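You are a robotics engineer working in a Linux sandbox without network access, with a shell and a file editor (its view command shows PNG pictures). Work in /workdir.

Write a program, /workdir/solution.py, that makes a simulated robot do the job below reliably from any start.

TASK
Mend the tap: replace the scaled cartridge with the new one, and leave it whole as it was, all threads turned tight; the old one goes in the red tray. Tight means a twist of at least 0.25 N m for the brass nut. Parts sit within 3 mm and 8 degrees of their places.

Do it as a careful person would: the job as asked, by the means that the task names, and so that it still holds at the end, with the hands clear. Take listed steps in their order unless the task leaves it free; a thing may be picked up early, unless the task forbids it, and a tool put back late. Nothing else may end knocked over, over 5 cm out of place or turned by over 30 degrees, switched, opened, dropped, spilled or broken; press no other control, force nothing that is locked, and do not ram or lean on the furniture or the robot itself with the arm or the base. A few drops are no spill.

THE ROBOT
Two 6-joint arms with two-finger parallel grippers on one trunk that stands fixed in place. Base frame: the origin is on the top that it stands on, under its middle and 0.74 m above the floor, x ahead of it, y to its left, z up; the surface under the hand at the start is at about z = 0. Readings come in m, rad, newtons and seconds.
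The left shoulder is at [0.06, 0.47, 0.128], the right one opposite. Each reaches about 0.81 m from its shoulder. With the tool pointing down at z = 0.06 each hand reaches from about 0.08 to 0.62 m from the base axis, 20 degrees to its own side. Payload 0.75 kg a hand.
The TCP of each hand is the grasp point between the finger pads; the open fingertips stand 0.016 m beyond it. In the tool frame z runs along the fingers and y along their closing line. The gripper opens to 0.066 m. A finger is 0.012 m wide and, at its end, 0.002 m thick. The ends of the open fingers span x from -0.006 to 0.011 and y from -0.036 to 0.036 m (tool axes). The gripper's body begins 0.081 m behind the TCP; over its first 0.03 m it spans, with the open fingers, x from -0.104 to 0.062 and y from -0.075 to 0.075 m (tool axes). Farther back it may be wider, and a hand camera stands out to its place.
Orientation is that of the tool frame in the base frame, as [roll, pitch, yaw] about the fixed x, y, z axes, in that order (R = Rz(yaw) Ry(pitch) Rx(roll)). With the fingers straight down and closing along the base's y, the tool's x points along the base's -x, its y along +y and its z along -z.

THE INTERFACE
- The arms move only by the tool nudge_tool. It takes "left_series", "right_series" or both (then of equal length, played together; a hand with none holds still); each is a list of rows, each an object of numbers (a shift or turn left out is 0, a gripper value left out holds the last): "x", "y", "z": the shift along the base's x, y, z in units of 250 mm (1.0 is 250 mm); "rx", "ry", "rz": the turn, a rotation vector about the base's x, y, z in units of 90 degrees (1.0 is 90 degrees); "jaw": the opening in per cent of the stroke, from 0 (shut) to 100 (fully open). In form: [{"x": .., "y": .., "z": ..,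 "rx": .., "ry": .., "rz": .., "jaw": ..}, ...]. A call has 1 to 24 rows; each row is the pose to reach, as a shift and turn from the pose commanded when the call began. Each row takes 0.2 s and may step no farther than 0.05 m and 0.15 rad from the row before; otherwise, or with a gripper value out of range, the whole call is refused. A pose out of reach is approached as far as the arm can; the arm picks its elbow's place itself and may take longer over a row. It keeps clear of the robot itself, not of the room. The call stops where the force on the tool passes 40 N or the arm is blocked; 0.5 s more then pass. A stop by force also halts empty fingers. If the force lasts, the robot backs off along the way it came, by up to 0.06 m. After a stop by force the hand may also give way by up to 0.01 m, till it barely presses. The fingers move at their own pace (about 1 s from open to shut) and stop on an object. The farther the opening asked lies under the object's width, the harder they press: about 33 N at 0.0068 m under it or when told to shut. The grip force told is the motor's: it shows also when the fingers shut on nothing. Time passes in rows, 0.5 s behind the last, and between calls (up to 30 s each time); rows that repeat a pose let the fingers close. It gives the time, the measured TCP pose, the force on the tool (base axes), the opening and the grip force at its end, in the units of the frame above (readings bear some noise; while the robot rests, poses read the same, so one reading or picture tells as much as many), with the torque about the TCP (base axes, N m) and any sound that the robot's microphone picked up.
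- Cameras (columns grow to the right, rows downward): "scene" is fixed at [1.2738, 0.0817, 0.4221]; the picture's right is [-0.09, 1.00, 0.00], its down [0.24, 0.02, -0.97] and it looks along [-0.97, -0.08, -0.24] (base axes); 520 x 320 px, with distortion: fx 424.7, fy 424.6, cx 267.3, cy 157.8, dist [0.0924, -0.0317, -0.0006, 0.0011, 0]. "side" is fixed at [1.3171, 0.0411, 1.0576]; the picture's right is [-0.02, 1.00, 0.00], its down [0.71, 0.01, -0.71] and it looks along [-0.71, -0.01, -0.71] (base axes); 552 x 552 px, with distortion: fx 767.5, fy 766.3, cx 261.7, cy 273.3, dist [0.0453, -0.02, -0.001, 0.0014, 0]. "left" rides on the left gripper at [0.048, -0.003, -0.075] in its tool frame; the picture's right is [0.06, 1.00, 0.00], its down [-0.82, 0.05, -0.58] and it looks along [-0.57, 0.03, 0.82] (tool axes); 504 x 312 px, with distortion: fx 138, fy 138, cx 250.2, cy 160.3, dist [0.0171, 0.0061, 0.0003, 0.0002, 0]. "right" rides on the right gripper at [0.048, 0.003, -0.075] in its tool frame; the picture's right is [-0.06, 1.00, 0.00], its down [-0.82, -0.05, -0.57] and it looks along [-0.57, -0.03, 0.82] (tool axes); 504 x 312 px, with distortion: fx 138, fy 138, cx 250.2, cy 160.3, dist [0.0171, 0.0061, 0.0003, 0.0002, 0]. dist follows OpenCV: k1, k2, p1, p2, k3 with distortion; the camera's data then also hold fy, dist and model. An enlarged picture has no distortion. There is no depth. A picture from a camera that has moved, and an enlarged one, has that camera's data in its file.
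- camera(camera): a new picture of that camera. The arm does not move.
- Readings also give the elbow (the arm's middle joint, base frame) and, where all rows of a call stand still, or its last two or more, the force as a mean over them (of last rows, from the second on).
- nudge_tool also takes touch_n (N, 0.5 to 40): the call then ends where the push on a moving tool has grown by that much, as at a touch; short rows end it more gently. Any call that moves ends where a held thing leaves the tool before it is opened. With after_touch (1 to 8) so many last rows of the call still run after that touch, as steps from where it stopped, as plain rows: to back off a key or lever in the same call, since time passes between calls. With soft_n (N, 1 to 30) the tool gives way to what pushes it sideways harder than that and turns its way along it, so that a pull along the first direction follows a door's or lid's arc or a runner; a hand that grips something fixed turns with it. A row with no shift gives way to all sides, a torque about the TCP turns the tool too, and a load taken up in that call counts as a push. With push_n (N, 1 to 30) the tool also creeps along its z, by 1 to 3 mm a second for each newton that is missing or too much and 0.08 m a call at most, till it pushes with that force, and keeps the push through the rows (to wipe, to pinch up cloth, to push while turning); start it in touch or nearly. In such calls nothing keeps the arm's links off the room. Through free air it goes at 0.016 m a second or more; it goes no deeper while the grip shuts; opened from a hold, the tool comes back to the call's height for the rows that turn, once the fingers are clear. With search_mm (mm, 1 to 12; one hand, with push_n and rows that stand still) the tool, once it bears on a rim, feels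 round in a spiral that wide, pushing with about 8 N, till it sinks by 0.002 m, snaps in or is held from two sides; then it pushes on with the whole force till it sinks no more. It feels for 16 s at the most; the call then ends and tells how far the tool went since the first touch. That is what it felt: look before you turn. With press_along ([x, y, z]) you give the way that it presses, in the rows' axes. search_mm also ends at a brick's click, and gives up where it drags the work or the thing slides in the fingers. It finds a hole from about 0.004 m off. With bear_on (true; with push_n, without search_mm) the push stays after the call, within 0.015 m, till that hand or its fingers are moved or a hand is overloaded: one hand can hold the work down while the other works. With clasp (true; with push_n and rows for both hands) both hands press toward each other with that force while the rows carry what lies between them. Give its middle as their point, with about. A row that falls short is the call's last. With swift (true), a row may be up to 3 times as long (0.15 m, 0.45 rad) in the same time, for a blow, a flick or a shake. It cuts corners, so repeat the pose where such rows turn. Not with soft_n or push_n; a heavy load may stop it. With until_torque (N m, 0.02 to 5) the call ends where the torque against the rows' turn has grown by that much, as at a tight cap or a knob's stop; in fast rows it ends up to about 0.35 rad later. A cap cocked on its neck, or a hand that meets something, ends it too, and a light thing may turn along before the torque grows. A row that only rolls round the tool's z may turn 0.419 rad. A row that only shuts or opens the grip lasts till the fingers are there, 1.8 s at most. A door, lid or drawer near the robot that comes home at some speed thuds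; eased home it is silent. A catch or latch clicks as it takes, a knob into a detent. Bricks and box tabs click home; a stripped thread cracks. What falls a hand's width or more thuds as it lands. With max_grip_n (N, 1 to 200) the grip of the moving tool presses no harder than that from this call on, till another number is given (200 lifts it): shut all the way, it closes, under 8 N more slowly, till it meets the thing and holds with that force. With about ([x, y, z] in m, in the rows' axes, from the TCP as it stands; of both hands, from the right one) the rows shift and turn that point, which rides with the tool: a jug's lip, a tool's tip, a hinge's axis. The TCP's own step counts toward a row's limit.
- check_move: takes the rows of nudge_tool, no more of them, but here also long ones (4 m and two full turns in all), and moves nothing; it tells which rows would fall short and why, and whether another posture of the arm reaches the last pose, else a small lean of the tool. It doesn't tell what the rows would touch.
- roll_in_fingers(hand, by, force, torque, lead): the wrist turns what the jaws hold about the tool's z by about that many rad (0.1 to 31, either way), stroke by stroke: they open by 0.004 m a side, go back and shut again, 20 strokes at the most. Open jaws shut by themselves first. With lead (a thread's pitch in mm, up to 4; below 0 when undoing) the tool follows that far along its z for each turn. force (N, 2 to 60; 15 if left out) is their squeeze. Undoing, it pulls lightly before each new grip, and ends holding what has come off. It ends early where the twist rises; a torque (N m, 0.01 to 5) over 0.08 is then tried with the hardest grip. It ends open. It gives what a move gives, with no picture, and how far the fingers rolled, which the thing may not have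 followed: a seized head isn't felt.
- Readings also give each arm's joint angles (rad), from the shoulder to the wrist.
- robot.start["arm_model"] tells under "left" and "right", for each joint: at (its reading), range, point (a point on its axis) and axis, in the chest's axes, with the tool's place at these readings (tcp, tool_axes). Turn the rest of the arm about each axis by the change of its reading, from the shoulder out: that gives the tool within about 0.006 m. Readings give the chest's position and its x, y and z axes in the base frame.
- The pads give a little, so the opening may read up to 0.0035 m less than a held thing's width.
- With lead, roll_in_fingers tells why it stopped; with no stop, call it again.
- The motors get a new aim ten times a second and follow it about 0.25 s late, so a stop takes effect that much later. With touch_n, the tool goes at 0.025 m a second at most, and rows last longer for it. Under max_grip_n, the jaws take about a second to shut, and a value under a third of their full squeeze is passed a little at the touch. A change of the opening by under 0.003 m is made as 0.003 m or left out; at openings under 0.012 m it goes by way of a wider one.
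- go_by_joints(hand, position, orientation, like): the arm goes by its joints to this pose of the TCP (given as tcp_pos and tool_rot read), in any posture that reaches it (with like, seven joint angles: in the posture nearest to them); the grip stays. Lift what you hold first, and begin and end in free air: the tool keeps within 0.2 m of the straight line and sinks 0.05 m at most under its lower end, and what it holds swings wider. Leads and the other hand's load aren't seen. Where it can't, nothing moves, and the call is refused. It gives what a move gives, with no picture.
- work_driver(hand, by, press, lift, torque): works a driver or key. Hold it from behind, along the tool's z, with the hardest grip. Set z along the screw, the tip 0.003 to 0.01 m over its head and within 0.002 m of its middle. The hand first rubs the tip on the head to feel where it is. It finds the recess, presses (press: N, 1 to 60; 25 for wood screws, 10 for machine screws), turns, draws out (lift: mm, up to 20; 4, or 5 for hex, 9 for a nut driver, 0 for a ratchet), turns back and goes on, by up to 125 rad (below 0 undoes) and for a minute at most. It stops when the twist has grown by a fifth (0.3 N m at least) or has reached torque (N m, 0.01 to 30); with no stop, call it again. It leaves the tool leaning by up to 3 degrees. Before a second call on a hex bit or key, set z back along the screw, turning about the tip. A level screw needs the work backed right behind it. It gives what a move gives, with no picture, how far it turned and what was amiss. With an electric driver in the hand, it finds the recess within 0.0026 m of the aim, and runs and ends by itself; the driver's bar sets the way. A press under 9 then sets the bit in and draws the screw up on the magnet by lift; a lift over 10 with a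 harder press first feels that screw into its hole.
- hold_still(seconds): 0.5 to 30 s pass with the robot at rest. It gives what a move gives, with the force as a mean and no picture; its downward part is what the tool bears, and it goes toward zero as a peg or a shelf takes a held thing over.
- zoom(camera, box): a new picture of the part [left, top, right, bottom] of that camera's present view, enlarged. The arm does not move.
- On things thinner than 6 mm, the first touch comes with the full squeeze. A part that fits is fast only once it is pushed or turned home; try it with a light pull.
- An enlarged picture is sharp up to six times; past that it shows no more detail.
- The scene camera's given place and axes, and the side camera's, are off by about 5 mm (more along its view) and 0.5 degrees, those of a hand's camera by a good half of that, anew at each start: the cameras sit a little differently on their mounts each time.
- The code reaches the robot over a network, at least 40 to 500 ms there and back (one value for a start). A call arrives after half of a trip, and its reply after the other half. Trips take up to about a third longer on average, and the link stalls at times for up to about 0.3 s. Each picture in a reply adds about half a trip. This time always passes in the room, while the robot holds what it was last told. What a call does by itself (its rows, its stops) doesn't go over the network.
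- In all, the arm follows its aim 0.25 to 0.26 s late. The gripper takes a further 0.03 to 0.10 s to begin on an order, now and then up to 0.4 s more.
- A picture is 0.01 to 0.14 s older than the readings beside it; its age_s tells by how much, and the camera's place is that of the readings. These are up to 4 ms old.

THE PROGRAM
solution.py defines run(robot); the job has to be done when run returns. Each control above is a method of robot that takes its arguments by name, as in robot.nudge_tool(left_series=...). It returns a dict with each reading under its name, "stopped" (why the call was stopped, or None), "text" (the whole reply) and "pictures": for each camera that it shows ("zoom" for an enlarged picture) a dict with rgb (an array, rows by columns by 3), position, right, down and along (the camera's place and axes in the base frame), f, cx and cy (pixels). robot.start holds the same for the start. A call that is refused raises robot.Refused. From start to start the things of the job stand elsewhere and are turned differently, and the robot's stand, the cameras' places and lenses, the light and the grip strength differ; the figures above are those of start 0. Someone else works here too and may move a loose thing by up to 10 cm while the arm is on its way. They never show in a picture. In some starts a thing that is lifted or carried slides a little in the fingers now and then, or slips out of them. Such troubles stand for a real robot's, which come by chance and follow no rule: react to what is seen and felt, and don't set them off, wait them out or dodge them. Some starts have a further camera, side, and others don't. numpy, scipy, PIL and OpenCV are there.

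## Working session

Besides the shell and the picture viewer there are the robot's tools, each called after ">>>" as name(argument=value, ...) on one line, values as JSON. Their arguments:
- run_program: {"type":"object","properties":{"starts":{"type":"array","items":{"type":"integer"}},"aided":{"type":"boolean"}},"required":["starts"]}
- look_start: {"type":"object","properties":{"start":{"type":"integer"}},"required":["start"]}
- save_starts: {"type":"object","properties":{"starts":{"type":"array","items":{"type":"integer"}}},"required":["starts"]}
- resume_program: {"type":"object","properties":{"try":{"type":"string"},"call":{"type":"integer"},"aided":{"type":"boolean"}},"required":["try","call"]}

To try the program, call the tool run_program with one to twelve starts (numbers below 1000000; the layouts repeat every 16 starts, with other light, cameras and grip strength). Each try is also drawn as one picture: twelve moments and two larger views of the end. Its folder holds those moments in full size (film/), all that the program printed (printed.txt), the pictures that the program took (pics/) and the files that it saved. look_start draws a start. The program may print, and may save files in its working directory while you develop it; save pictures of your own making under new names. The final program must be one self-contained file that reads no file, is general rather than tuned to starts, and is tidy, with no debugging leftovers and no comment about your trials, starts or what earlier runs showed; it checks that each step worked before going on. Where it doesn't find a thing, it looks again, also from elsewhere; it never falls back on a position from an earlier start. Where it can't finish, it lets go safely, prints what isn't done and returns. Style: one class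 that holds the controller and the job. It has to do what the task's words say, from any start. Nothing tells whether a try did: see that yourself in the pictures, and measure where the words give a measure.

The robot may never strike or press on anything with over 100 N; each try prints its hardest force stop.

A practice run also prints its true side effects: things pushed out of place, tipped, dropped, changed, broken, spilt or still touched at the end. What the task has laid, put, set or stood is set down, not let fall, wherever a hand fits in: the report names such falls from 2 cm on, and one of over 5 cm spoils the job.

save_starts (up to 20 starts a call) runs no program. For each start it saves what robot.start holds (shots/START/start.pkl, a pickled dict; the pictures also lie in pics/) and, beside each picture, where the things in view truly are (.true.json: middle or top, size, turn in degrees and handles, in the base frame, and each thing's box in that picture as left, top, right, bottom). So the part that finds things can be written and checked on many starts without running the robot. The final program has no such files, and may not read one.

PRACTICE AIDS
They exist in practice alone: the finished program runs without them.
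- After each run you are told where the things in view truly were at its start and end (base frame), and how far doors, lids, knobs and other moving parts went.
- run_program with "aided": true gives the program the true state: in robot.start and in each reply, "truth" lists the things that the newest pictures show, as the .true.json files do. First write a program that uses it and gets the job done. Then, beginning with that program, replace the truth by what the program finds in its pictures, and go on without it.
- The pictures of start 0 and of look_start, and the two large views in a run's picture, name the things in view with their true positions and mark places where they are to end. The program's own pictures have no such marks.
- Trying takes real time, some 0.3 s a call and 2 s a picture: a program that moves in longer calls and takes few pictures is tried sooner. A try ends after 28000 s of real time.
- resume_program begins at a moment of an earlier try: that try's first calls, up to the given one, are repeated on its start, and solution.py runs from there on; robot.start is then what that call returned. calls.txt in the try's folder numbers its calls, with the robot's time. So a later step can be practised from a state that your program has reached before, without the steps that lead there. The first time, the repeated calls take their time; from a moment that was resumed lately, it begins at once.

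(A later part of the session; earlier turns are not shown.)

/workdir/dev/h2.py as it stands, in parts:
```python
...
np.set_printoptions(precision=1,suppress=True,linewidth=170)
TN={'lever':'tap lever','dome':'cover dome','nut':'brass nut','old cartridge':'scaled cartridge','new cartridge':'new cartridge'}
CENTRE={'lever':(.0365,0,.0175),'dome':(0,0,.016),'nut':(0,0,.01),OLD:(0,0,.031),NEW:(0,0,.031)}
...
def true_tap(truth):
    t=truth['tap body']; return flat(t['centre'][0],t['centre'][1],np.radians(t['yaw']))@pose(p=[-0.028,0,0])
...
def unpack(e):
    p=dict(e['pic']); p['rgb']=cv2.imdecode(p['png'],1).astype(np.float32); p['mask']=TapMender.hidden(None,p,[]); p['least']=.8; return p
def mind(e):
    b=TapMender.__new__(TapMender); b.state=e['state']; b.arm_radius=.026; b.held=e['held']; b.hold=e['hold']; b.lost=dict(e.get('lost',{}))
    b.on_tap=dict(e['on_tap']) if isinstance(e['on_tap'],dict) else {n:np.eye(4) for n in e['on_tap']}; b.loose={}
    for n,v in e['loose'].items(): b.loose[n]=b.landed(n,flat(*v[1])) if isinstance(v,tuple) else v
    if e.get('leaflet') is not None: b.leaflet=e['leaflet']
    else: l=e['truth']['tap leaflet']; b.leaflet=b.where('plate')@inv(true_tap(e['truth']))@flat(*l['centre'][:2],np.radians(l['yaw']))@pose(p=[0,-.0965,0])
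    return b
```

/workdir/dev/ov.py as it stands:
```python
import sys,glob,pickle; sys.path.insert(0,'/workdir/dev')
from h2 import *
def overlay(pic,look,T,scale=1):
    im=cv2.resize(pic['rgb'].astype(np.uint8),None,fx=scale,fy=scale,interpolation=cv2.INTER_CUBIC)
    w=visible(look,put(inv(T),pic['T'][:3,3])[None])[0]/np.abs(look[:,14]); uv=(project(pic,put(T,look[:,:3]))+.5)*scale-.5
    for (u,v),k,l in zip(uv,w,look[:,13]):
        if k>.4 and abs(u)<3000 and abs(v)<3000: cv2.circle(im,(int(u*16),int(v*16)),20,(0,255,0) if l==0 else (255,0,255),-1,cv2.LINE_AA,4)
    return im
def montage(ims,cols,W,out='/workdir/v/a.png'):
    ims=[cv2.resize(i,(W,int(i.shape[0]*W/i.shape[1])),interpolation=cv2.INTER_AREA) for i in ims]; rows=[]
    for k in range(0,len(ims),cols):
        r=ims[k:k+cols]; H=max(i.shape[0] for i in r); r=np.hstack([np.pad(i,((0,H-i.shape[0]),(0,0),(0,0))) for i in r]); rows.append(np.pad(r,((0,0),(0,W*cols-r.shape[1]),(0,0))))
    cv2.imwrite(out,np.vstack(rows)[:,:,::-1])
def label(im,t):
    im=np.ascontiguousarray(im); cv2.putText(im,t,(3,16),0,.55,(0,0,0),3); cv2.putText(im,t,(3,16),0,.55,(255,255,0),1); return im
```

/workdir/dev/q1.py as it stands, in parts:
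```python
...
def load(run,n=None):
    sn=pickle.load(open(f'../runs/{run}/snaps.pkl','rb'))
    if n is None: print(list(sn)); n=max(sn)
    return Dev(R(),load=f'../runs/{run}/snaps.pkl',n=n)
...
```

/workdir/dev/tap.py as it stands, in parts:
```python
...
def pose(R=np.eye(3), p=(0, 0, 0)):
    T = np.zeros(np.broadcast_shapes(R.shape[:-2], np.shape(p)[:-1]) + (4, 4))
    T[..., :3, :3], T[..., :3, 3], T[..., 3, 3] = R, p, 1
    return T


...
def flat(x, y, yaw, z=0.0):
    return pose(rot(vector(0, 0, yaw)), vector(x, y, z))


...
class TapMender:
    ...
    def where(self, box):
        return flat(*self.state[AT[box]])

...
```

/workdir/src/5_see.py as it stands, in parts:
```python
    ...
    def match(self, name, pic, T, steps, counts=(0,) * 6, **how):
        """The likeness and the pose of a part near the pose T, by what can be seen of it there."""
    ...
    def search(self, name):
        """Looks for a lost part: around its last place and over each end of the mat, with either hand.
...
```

View /workdir/v/a.png

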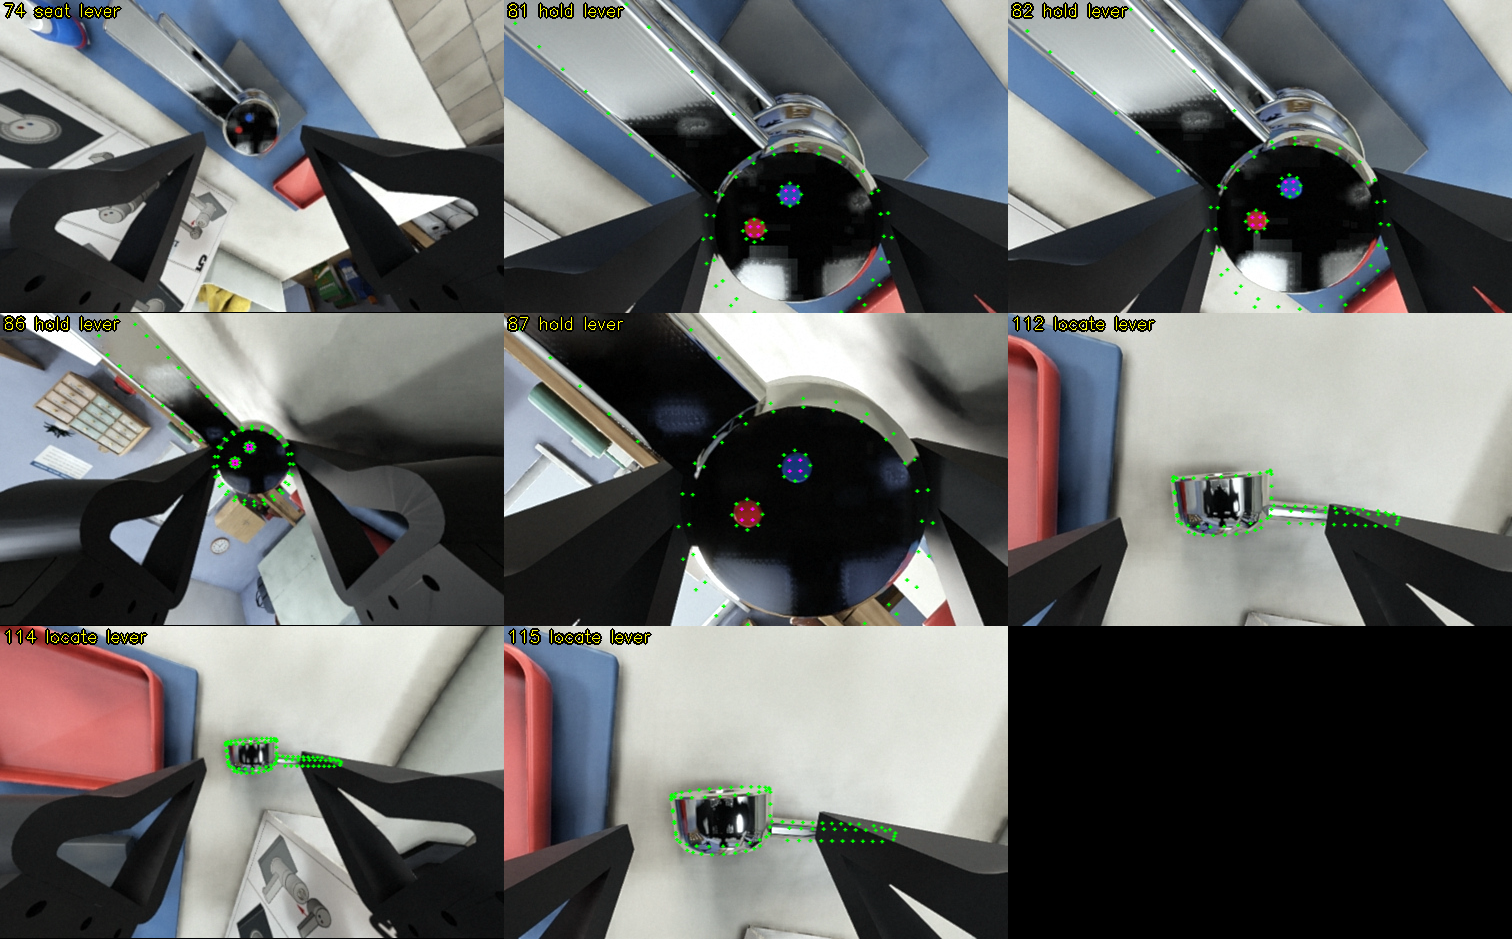

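```bash
cd /workdir/dev; export OMP_NUM_THREADS=1 OPENBLAS_NUM_THREADS=1; cat hh7.py; grep -h "hold " ../runs/03[0-6]_*/full.txt | python3 -c "
import sys,re
for l in sys.stdin:
    m=re.search(r'hold (\D+) \[([\d., ]*)\] d \[([^\]]*)\] (-?[\d.]+) tilt (\d+)/(\d+)',l)
    if m and (abs(float(m[4]))>4 or abs(int(m[5])-int(m[6]))>4) and 'stale' not in l: print(l.strip()[:130])
" | sort -k4,4 | head -70
```

```text
from ov import *
H=pickle.load(open('holds.pkl','rb'))
def prep(o):
    e=o['e']; p=unpack(e); b=mind(e); b.held=o['name']; b.loose={k:v for k,v in b.loose.items() if k in PARTS}; b.on_tap={k:v for k,v in b.on_tap.items() if k in PARTS and k!=o['name']}
    T=inv(p['tool'])@o['T']; ax=put(T,PARTS[o['name']].grips[0][0]); 
    if abs(ax[1])<.004: T[1,3]-=ax[1]
    return b,p,T
def run(fn,names,cases,N=40):
    for nm in names:
        S=[o for o in H if o['name']==nm and o['e']['pic']['f'][0]>200]; S=[S[i] for i in some(S,N)]
        for label_,dz,pitch in cases:
            rng=np.random.default_rng(1); R=[]; t0=time.time()
            for o in S:
                b,p,T=prep(o); x=rng.normal(size=6)*[.0008,0,.0008,0,.012,.04*(nm=='lever')]; x[2]-=dz*rng.uniform(.5,1); x[4]+=pitch*rng.choice([-1,1])*rng.uniform(.6,1)
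                b.hold=nudged(pose(p=-PAD*UP)@T,x*[1,1,1,0,0,0]); b.hold=pose(p=PAD*UP)@pose(rot(x[3:]))@b.hold
                s=fn(b,p); d=gap(T,b.hold); tilt=np.degrees(np.arccos(np.clip(T[:3,2]@b.hold[:3,2],-1,1)))
                R.append((s,length(d[:3])*1e3,tilt,p['f'][0],o['run'],o['e']['n']))
            A=np.array([r[:4] for r in R])
            print(f"{nm:14s}{label_:8s} score {np.percentile(A[:,0],[0,10,50]).round(2).tolist()} pos50/90/max {np.percentile(A[:,1],[50,90,100])} tilt {np.percentile(A[:,2],[50,90,100])} bad {((A[:,1]>4)|(A[:,2]>5)).sum()}/{len(A)} {(time.time()-t0)/len(A):.2f}s",[f"{r[4][:3]}_{r[4][9:]}:{r[5]}/{r[0]:.2f}" for r in R if r[1]>4 or r[2]>5][:4],flush=True)
CASES=[('still',0,0),('slide',.008,0),('swing',0,.45)]
def present(b,pic):
    score, T = b.match(b.held, pic, pic["tool"] @ b.hold, [0.002, 0.0004, 0.002, 0, 0.06, 0.02 * (b.held == "lever")],
                              [3, 0, 4, 0, 10, 0], pivot=put(inv(b.hold), PAD * UP), axes=pic["tool"][:3, :3])
    if score > 0.4: b.hold = inv(pic["tool"]) @ T
    return score
def real(b,pic):
    L=[]; m=b.match; b.hand='right'; b.tool=lambda:pic['tool']; b.close_up=lambda *a:pic
    def mm(*a,**k): r=m(*a,**k); L.append(r[0]); return r
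    b.match=mm; b.measure_hold(); return max(L[-2:])
if __name__=='__main__': run(real,sys.argv[1].split(','),CASES,int(sys.argv[2]))
[141 256s] hold dome [0.65, 0.65] d [-0.6  1.8] 0.8 tilt 145/39 err [ 2.6 -1.3 -2.8]
[146 270s] hold dome [0.64, 0.65] d [-0.3  1. ] 1.0 tilt 30/156 err [-0.9  2.6  3.2]
[360 603s] hold dome [0.59, 0.86] d [ 2.  -0.9] 8.8 tilt 9/8 err [-1.6 -0.3  1.3]
[144 268s] hold lever [0.73, 0.77, 0.79, 0.79] d [-9.9 -7.8] -28.3 tilt 27/1 err [  3.5  -2.9 -11.4] yaw 2
[150 288s] hold lever [0.78, 0.76] d [-0.4  2.7] -0.0 tilt 1/26 err [  0.3   0.8 -13.4] yaw 0
[207 418s] hold lever [0.83, 0.86] d [ 3.1 -1.7] 0.0 tilt 37/29 err [0.2 0.3 1.7] yaw -1
[212 433s] hold lever [0.85, 0.86] d [-0.1  0.8] 0.0 tilt 1/8 err [-1.2 -0.8 -0.7] yaw 0
[390 612s] hold lever [0.68, 0.79, 0.83, 0.82] d [-7.  -6.1] -21.3 tilt 21/0 err [ 4.  -1.6 -8. ] yaw 5
[394 622s] hold lever [0.77, 0.82] d [2.4 5.1] 3.9 tilt 4/13 err [-1.2 -0.2 -5.8] yaw 2
[399 627s] hold lever [0.81, 0.82] d [-0.3  0.4] 0.0 tilt 0/9 err [-1.9 -0.2 -5.8] yaw 2
[41 89s] hold lever [0.75, 0.81] d [-2.1  0.4] -4.6 tilt 5/1 err [-0.6 -0.7 -3.1] yaw 1
[437 729s] hold lever [0.73, 0.8] d [-4.6 -2.9] -16.2 tilt 16/0 err [ 1.2  1.4 -6.3] yaw 3
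[442 742s] hold lever [0.79, 0.78] d [-0.1  0.6] 0.0 tilt 0/16 err [-1.7 -2.  -6.3] yaw 1
[446 746s] hold lever [0.78, 0.78] d [-0.1  0.7] 0.0 tilt 0/16 err [-1.4 -1.6 -7.6] yaw 1
[450 803s] hold lever [0.69, 0.78, 0.79, 0.81] d [-6.6 -5.7] -23.8 tilt 23/0 err [ 2.1  3.  -8.5] yaw 5
[455 712s] hold lever [0.52, 0.8] d [2.  0.6] 7.5 tilt 8/9 err [-0.7 -0.1 -0.9] yaw 0
[456 817s] hold lever [0.67, 0.8, 0.82, 0.82] d [5.  6.1] 16.5 tilt 16/22 err [-1.1 -0.3 -3.1] yaw 0
[461 825s] hold lever [0.86, 0.86] d [-0.4  0.4] 0.0 tilt 0/5 err [-0.6 -2.4 -2.9] yaw 1
[484 915s] hold lever [0.74, 0.79] d [1.3 0.2] 5.2 tilt 6/5 err [ 1.3 -1.1 -0.4] yaw -2
[517 961s] hold lever [0.59, 0.7] d [-1.5  2.3] 10.8 tilt 172/174 err [-4.3 -3.6  0.8]
[524 976s] hold lever [0.65, 0.66, 0.65, 0.68] d [-0.5  8.4] -0.0 tilt 93/101 err [ -3.4  -0.8 -10.1]
[567 1063s] hold lever [0.49, 0.75] d [-0.6 -5.6] 5.0 tilt 96/94 err [-0.1 -3.2 -2.5]
[645 1374s] hold lever [0.73, 0.8] d [-0.5 -1. ] -4.2 tilt 4/0 err [-0.4 -1.7 -2. ] yaw -1
[71 133s] hold lever [0.72, 0.83] d [-3.9  0.7] -7.4 tilt 8/0 err [-1.  -2.6 -6.4] yaw 2
[72 134s] hold lever [0.74, 0.82] d [-2.3  0.7] -7.5 tilt 8/2 err [-1.  -1.7 -3.8] yaw 3
[72 151s] hold lever [0.73, 0.83] d [ 0.8 -0.7] 4.1 tilt 4/5 err [-1.7 -0.8  1.2] yaw 1
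[75 141s] hold lever [0.71, 0.81] d [-5.8 -3.5] -17.8 tilt 18/7 err [  1.3  -6.9 -14.5] yaw 6
[76 149s] hold lever [0.77, 0.81] d [-0.5  0. ] -5.4 tilt 5/0 err [-0.7  0.2 -3.2] yaw 1
[77 146s] hold lever [0.74, 0.74] d [0.2 0.8] 0.0 tilt 1/6 err [ 1.7 -1.5 -4.9] yaw 2
[78 152s] hold lever [0.75, 0.82] d [-2.1  1. ] -5.5 tilt 6/1 err [-0.2 -0.3 -4.3] yaw 1
[81 146s] hold lever [0.74, 0.8, 0.83, 0.81] d [-7.  -5.8] -20.3 tilt 21/1 err [-1.6 -5.4 -7.2] yaw 6
[81 148s] hold lever [0.74, 0.82] d [-1.7  0.2] -4.8 tilt 5/1 err [-0.4  0.1 -3.1] yaw 1
[81 162s] hold lever [0.74, 0.82] d [-4.8 -2. ] -11.7 tilt 11/6 err [  5.1  -0.3 -10. ] yaw 3
[81 166s] hold lever [0.73, 0.81] d [-3.6  0.1] -5.1 tilt 5/1 err [-2.3 -2.8 -2.8] yaw 2
[82 146s] hold lever [0.7, 0.81, 0.78, 0.78] d [-7.2 -8.5] -27.7 tilt 28/2 err [-1.4 -5.3 -6.2] yaw 8
[82 163s] hold lever [0.77, 0.78] d [-1.2  3.6] 0.0 tilt 1/24 err [ -2.9   1.8 -19.2] yaw 5
[86 180s] hold lever [0.73, 0.74] d [ 0.3 -1.1] -0.0 tilt 1/7 err [ 0.4  2.1 -4.2] yaw 1
[87 160s] hold lever [0.73, 0.76] d [-0.5  0.5] -0.0 tilt 90/72 err [ 7.5 -1.3  1.1]
[87 165s] hold lever [0.74, 0.74] d [0.1 0.4] -0.0 tilt 0/20 err [-1.4  1.6 -8.8] yaw 1
[87 179s] hold lever [0.73, 0.75] d [ 0.9 -1.8] -0.0 tilt 0/17 err [-1.4  0.5 -6. ] yaw 2
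[132 267s] hold new cartridge [0.77, 0.82] d [-1.4  0.5] -4.4 tilt 88/90 err [ 1.1  1.4 -0.6]
[352 713s] hold old cartridge [0.5, 0.58, 0.57, 0.58] d [17.4 12.6] 28.7 tilt 39/64 err [-5.  -3.8 -4.1]
[358 721s] hold old cartridge [0.37, 0.53, 0.59, 0.58, 0.7, 0.7] d [-29.9   2.6] -19.2 tilt 19/30 err [  2.8   8.4 -16.1]
[361 727s] hold old cartridge [0.64, 0.64] d [ 0.9 -1.7] -0.8 tilt 1/11 err [  0.9   3.  -16.5] yaw 0
```

```bash
cd /workdir/dev; export OMP_NUM_THREADS=1 OPENBLAS_NUM_THREADS=1; cat > q8.py <<'E'
from ov import *
import os
out=[]
for f in sorted(glob.glob('../runs/03[1-6]_*/data.pkl')):
    D=pickle.load(open(f,'rb')); first=True
    for i,e in enumerate(D[:-1]):
        if e['held']=='lever' and e['kind']=='zoom' and e['tag']=='hold lever' and 'tap lever' in e['fresh'] and 'tap body' in e['truth']:
            out.append(dict(run=f.split('/')[2],e=e,first=D[i-1]['held']!='lever'))
pickle.dump(out,open('levers.pkl','wb')); print(len(out))
E
python3 q8.py; cat > q9.py <<'E'
from ov import *
H=pickle.load(open('levers.pkl','rb'))
def true_pose(e):
    b=mind(e); F=b.where('plate')@inv(true_tap(e['truth'])); t=e['truth']['tap lever']
    return F@flat(*t['centre'][:2],np.radians(t['yaw']),t['centre'][2])@pose(p=-np.array(CENTRE['lever'])),t['tilt']
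if __name__=='__main__':
  ims=[]
  for o in H:
    if not o['first']: continue
    e=o['e']; p=dict(unpack(e),least=.4); b=mind(e); T,tilt=true_pose(e)
    if tilt>2: continue
    h=e['hold']; hd=np.degrees(np.arctan2(h[1,0],-h[0,0]))
    piv=put(inv(h),PAD*UP)
    s1,T1=b.match('lever',p,p['tool']@h,[.002,.0004,.002,0,0,.03],[3,0,5,0,0,2],pivot=piv,axes=p['tool'][:3,:3])
    s2,T2=b.match('lever',p,p['tool']@h,[.002,.0004,.002,0,.06,.03],[3,0,5,0,10,2],pivot=piv,axes=p['tool'][:3,:3])
    s3,T3=b.match('lever',p,T1,[.001,.001,.001,.015,.015,.02],pivot=piv,axes=p['tool'][:3,:3])
    g=lambda X:gap(h,inv(p['tool'])@X)*[1e3,1e3,1e3,57.3,57.3,57.3]
    print(o['run'][:3],o['run'][9:],e['n'],'handle %.0f w %.1f'%(hd,p['opening']*1e3),'%.2f %.2f %.2f'%(s1,s2,s3),g(T1),g(T2),g(T3))
    if s2>s1+.06: ims+=[label(overlay(p,LOOKS['lever'],T1),f'{o["run"]} slid {s1:.2f}'),label(overlay(p,LOOKS['lever'],T2),f'swung {s2:.2f}')]
  montage(ims[:12],4,480)
E
python3 q9.py | sort -k5,5n | awk 'NR%2==1' | cut -c1-190
```

```text
287
034 114 110 handle -180 w 45.2 0.73 0.75 0.76 [ 1.3  0.5 -1.8 -0.   0.  -0.6] [ -9.4   0.6  -8.8  -0.  -28.   -1.8] [ 0.5  0.1 -1.5  0.8 -0.9 -0.7]
033 104 389 handle -150 w 45.2 0.68 0.79 0.69 [ 0.7  0.  -0.7  0.  -0.   1.2] [ -5.9   0.5  -3.9  -0.  -17.3  -2.1] [ 0.7  0.  -0.8 -0.   0.1  1.3]
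031 11 76 handle -135 w 44.3 0.74 0.75 0.75 [-1.   0.1  0.1  0.  -0.   2.7] [-4.2  0.3  0.5 -0.  -8.6 -0.3] [-1.1  0.   0.1 -0.   0.   2.8]
031 23 121 handle -135 w 44.8 0.75 0.78 0.77 [-0.2 -0.1 -1.9 -0.  -0.   2.9] [-3.5  0.  -0.7 -0.  -7.6  0.2] [-0.4 -0.1 -1.8  0.1 -0.3  2.9]
032 2 71 handle -135 w 44.4 0.74 0.79 0.78 [ 1.3 -0.3 -2.3  0.  -0.   7.3] [ -6.8   0.   -6.4   0.  -20.9   2.4] [ 1.4 -0.4 -2.4  0.   0.4  7.3]
033 107 76 handle -135 w 43.9 0.77 0.82 0.77 [ 2.  -0.2 -0.4  0.  -0.   2.4] [-0.8  0.4  0.6  0.  -5.   0.5] [ 2.1 -0.2 -0.6 -0.1 -0.2  2.5]
034 122 41 handle -135 w 44.6 0.75 0.82 0.76 [ 1.2 -0.2 -1.1  0.  -0.   1.3] [-2.1  0.1  0.5 -0.  -4.6 -0.1] [ 1.2 -0.2 -1.2 -0.  -0.3  1.4]
036 108 80 handle -135 w 44.9 0.74 0.81 0.76 [ 0.3 -0.1 -2.1  0.  -0.   4.7] [ -7.    0.4  -6.2   0.  -20.1   0.7] [ 0.4 -0.1 -2.1  0.   0.   4.8]
036 135 81 handle -135 w 44.9 0.73 0.80 0.76 [-0.9 -0.7 -0.8  0.  -0.   3. ] [-3.6 -0.2  0.1  0.  -5.1  0.4] [-1.2 -0.5 -0.8 -1.1 -0.8  3.2]
036 140 437 handle -135 w 44.8 0.73 0.80 0.77 [ 1.5 -0.   0.2  0.  -0.   2.3] [ -4.6   0.2  -2.8   0.  -16.1   0.3] [ 0.   1.1  0.1 -2.2 -3.6  1.5]
031 15 372 handle -31 w 45.4 0.75 0.77 0.76 [-1.2 -0.1  1.4 -0.   0.  -0.1] [-1.9  0.   1.4 -0.  -1.8 -0.1] [-1.7  0.   1.6 -0.3 -1.2  0.1]
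031 12 414 handle -30 w 45.3 0.76 0.78 0.77 [ 0.5  0.2 -1.8 -0.   0.  -0.5] [-4.8 -0.1  1.1  0.  -7.6  0.4] [ 0.6  0.3 -1.8 -0.1  0.1 -0.6]
032 5 379 handle 0 w 45.2 0.85 0.85 0.86 [ 0.8 -0.2 -0.9 -0.  -0.  -1.9] [ 0.4 -0.2 -0.6 -0.  -0.7 -1.6] [ 0.8 -0.2 -0.8  0.  -0.1 -1.9]
032 6 374 handle 0 w 45.2 0.88 0.87 0.88 [ 0.6 -0.2 -0.6  0.  -0.   0.5] [ 0.6 -0.2 -0.5  0.   0.   0.3] [ 0.5 -0.3 -0.6  0.1 -0.1  0.5]
033 101 44 handle 0 w 45.4 0.87 0.87 0.88 [ 0.5  0.  -0.8  0.  -0.   0.3] [ 0.   0.  -0.7  0.  -1.3  0.6] [ 0.4 -0.  -0.8  0.2 -0.5  0.7]
033 102 44 handle 0 w 45.3 0.90 0.88 0.90 [ 0.9  0.2 -0.5  0.  -0.   0.5] [ 0.8  0.1 -0.6  0.  -0.3  0.3] [ 0.9  0.1 -0.5  0.1  0.   0.5]
034 117 45 handle 0 w 45.4 0.90 0.91 0.91 [ 0.5 -0.1 -0.3  0.  -0.   0.6] [-0.2 -0.1 -0.2  0.  -1.6  0.4] [ 0.4 -0.1 -0.3  0.  -0.3  0.6]
034 117 522 handle 0 w 45.4 0.89 0.89 0.89 [ 0.2 -0.2 -1.7 -0.   0.  -2.2] [-0.1 -0.2 -1.4 -0.  -0.4 -2.2] [ 0.1 -0.1 -1.5 -0.3 -0.  -2.3]
034 117 614 handle 0 w 45.4 0.87 0.88 0.88 [ 0.2 -0.2 -0.9  0.  -0.   0.9] [-0.2 -0.2 -0.7  0.  -1.   1. ] [-0.2 -0.1 -0.7 -0.2 -0.8  0.9]
034 118 45 handle 0 w 45.4 0.90 0.90 0.91 [ 1.1  0.2 -1.1  0.  -0.   0.4] [ 0.5  0.3 -0.7  0.  -0.9  0.6] [ 0.9  0.3 -1.  -0.2 -0.2  0.4]
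036 133 343 handle 0 w 45.3 0.84 0.84 0.85 [ 0.8 -0.3 -1.   0.   0.   0.5] [ 0.4 -0.3 -1.   0.  -1.   0.6] [ 0.8 -0.2 -1.1 -0.1 -0.2  0.5]
036 134 49 handle 0 w 45.2 0.91 0.93 0.91 [ 1.3 -0.  -0.9  0.   0.   0.3] [ 0.5 -0.  -0.6  0.  -1.5 -0.2] [ 1.2  0.  -0.9 -0.1 -0.5  0.1]
036 108 469 handle 15 w 44.9 0.81 0.84 0.83 [ 1.3  0.1 -0.7  0.  -0.   0.1] [-0.4  0.1  0.6 -0.  -1.9 -0.4] [ 0.9  0.3 -0.5 -0.3 -0.5 -0.1]
034 114 538 handle 16 w 44.8 0.85 0.85 0.86 [ 0.9  0.2 -0.   0.  -0.   0.9] [ 0.3  0.1  0.7  0.  -0.3  0.7] [ 0.7  0.1  0.1  0.4 -0.1  0.8]
032 14 369 handle 30 w 45.2 0.82 0.83 0.82 [-0.   0.1 -0.4 -0.   0.  -0.6] [-0.5  0.1  0.1 -0.  -0.5 -0.6] [-0.2  0.  -0.2  0.2 -0.2 -0.6]
033 108 405 handle 30 w 45.4 0.81 0.80 0.81 [-0.3  0.2  0.3 -0.   0.  -0.2] [-0.3  0.2  0.3 -0.  -0.1 -0.3] [-0.4  0.1  0.4  0.1 -0.1 -0.2]
034 120 679 handle 30 w 45.4 0.81 0.82 0.82 [-0.3 -0.3  0.  -0.   0.  -2.4] [-0.6 -0.3  0.1 -0.  -0.8 -2.6] [-0.3 -0.3 -0.1  0.3 -0.4 -2.1]
032 2 437 handle 31 w 45.1 0.84 0.84 0.85 [ 0.7  0.2 -0.8 -0.   0.  -0.5] [ 0.9  0.2 -1.  -0.   0.1 -0.4] [ 0.7  0.2 -0.8  0.   0.1 -0.5]
033 103 73 handle 31 w 45.6 0.85 0.85 0.86 [ 0.4 -0.6 -2.9 -0.   0.  -0.3] [ 0.  -0.5 -2.6 -0.  -0.7 -0.4] [ 0.2 -0.6 -2.8  0.2 -0.5 -0.4]
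033 106 75 handle 31 w 45.4 0.91 0.91 0.91 [ 0.4  0.2 -0.  -0.   0.  -0.1] [ 0.2  0.2  0.3 -0.  -0.6 -0.2] [ 0.3  0.1  0.1  0.1 -0.4 -0.1]
034 114 76 handle 31 w 45.2 0.86 0.87 0.87 [ 0.7 -0.3 -0.1 -0.   0.  -0.7] [ 0.5 -0.3  0.2 -0.  -0.2 -0.8] [ 0.5 -0.4  0.2  0.  -0.2 -0.5]
036 103 77 handle 31 w 45.6 0.85 0.85 0.86 [ 0.8 -0.4 -0.  -0.   0.  -0.4] [ 0.5 -0.4  0.3 -0.  -0.4 -0.5] [ 0.7 -0.5  0.   0.2 -0.1 -0.3]
031 1 40 handle 45 w 43.9 0.81 0.80 0.81 [-0.1 -0.2  0.4 -0.   0.  -0.7] [-0.6 -0.2  0.2 -0.  -2.4 -0.4] [-0.1 -0.3  0.4  0.1 -0.1 -0.7]
031 9 109 handle 45 w 43.7 0.79 0.80 0.82 [ 0.4  1.1  0.8 -0.   0.  -0.7] [-0.2  1.1  0.6 -0.  -2.8 -1.1] [ 0.4  1.   0.7  0.3 -0.6 -0.6]
032 1 348 handle 45 w 44.6 0.80 0.81 0.81 [-0.3  0.2  0.5  0.  -0.   0.1] [-0.5  0.1  0.6 -0.  -0.6 -0.4] [-0.5  0.1  0.6 -0.1 -0.4 -0.3]
032 14 37 handle 45 w 44.5 0.84 0.86 0.86 [ 0.4  0.5  0.1 -0.   0.  -1.6] [-0.1  0.6  0.4 -0.  -0.9 -1.7] [-0.   0.6  0.4 -0.  -0.7 -1.8]
032 9 114 handle 45 w 43.7 0.83 0.86 0.87 [ 1.2  1.   0.4 -0.   0.  -0.1] [ 0.7  0.8  0.3 -0.  -1.8 -1.9] [ 0.9  0.9  0.3  0.4 -1.1 -0.9]
033 100 39 handle 45 w 43.8 0.83 0.84 0.85 [ 1.1  0.8  0.8 -0.   0.  -0.6] [ 0.7  0.8  0.8 -0.  -1.3 -1.5] [ 0.9  0.8  0.9 -0.  -0.7 -1.1]
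033 105 80 handle 45 w 43.8 0.84 0.87 0.89 [ 0.8  1.   0.1 -0.   0.  -0.5] [ 0.2  0.9  0.3 -0.  -1.7 -1.2] [ 0.3  0.9  0.3  0.4 -1.2 -0.8]
033 109 400 handle 45 w 44.5 0.78 0.78 0.80 [ 0.7 -0.2 -0.  -0.   0.  -1.7] [ 0.7 -0.2 -0.  -0.  -0.  -1.7] [ 0.5 -0.2  0.1  0.  -0.3 -1.9]
033 110 330 handle 45 w 44.7 0.82 0.82 0.82 [ 0.3 -0.1  0.3 -0.   0.  -1.1] [ 0.  -0.1  0.4 -0.  -0.4 -1.2] [ 0.1 -0.2  0.3  0.2 -0.3 -1.3]
034 112 39 handle 45 w 44.6 0.84 0.87 0.87 [ 0.8 -0.2 -0.  -0.   0.  -0.2] [ 0.2 -0.2  0.2 -0.  -1.3 -0.3] [ 0.2 -0.4  0.4  0.9 -1.1  0.1]
034 113 37 handle 45 w 44.6 0.76 0.83 0.81 [ 1.  -0.4  0.2 -0.   0.  -1.5] [-0.1 -0.5  0.4 -0.  -2.8 -2.3] [ 0.  -0.6  0.5  0.3 -2.4 -2.3]
034 113 489 handle 45 w 44.6 0.82 0.82 0.83 [ 0.2  0.1  0.3 -0.   0.  -0.3] [ 0.1  0.1  0.4 -0.  -0.3 -0.3] [ 0.1  0.1  0.4 -0.1 -0.3 -0.3]
034 116 36 handle 45 w 43.7 0.84 0.87 0.88 [ 0.7  0.9  0.1 -0.   0.  -1.3] [-0.1  0.9  0.6 -0.  -1.4 -1.5] [ 0.1  1.   0.5 -0.2 -1.  -1.5]
034 121 157 handle 45 w 44.5 0.85 0.87 0.88 [ 0.9  0.5  0.9 -0.   0.  -1.4] [-0.2  0.5  1.5 -0.  -2.2 -1.7] [-0.   0.6  1.3 -0.3 -1.6 -1.9]
036 138 40 handle 45 w 43.8 0.80 0.85 0.84 [ 0.2 -0.3 -2.2 -0.   0.  -0.6] [-0.6 -0.3 -2.  -0.  -1.9 -1.3] [-0.7 -0.3 -1.9  0.1 -1.8 -1.1]
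031 23 583 handle 46 w 44.8 0.76 0.77 0.77 [-0.7  0.1  0.3  0.   0.   0.8] [-0.7  0.1  0.4 -0.  -0.6  0.7] [-0.6  0.1  0.5  0.5 -0.   0.7]
036 141 375 handle 46 w 44.6 0.81 0.81 0.81 [-0.3  0.2  0.4 -0.   0.  -1.3] [-0.4  0.2  0.5 -0.  -0.1 -1.4] [-0.4  0.2  0.5  0.1 -0.1 -1.3]
031 1 445 handle 150 w 45.2 0.70 0.69 0.72 [ 1.9  0.6 -1.   0.  -0.   0. ] [ 1.1  0.1  0.7  0.  -0.1  0.7] [ 1.8  0.7 -0.9 -0.2 -0.6  0.3]
```

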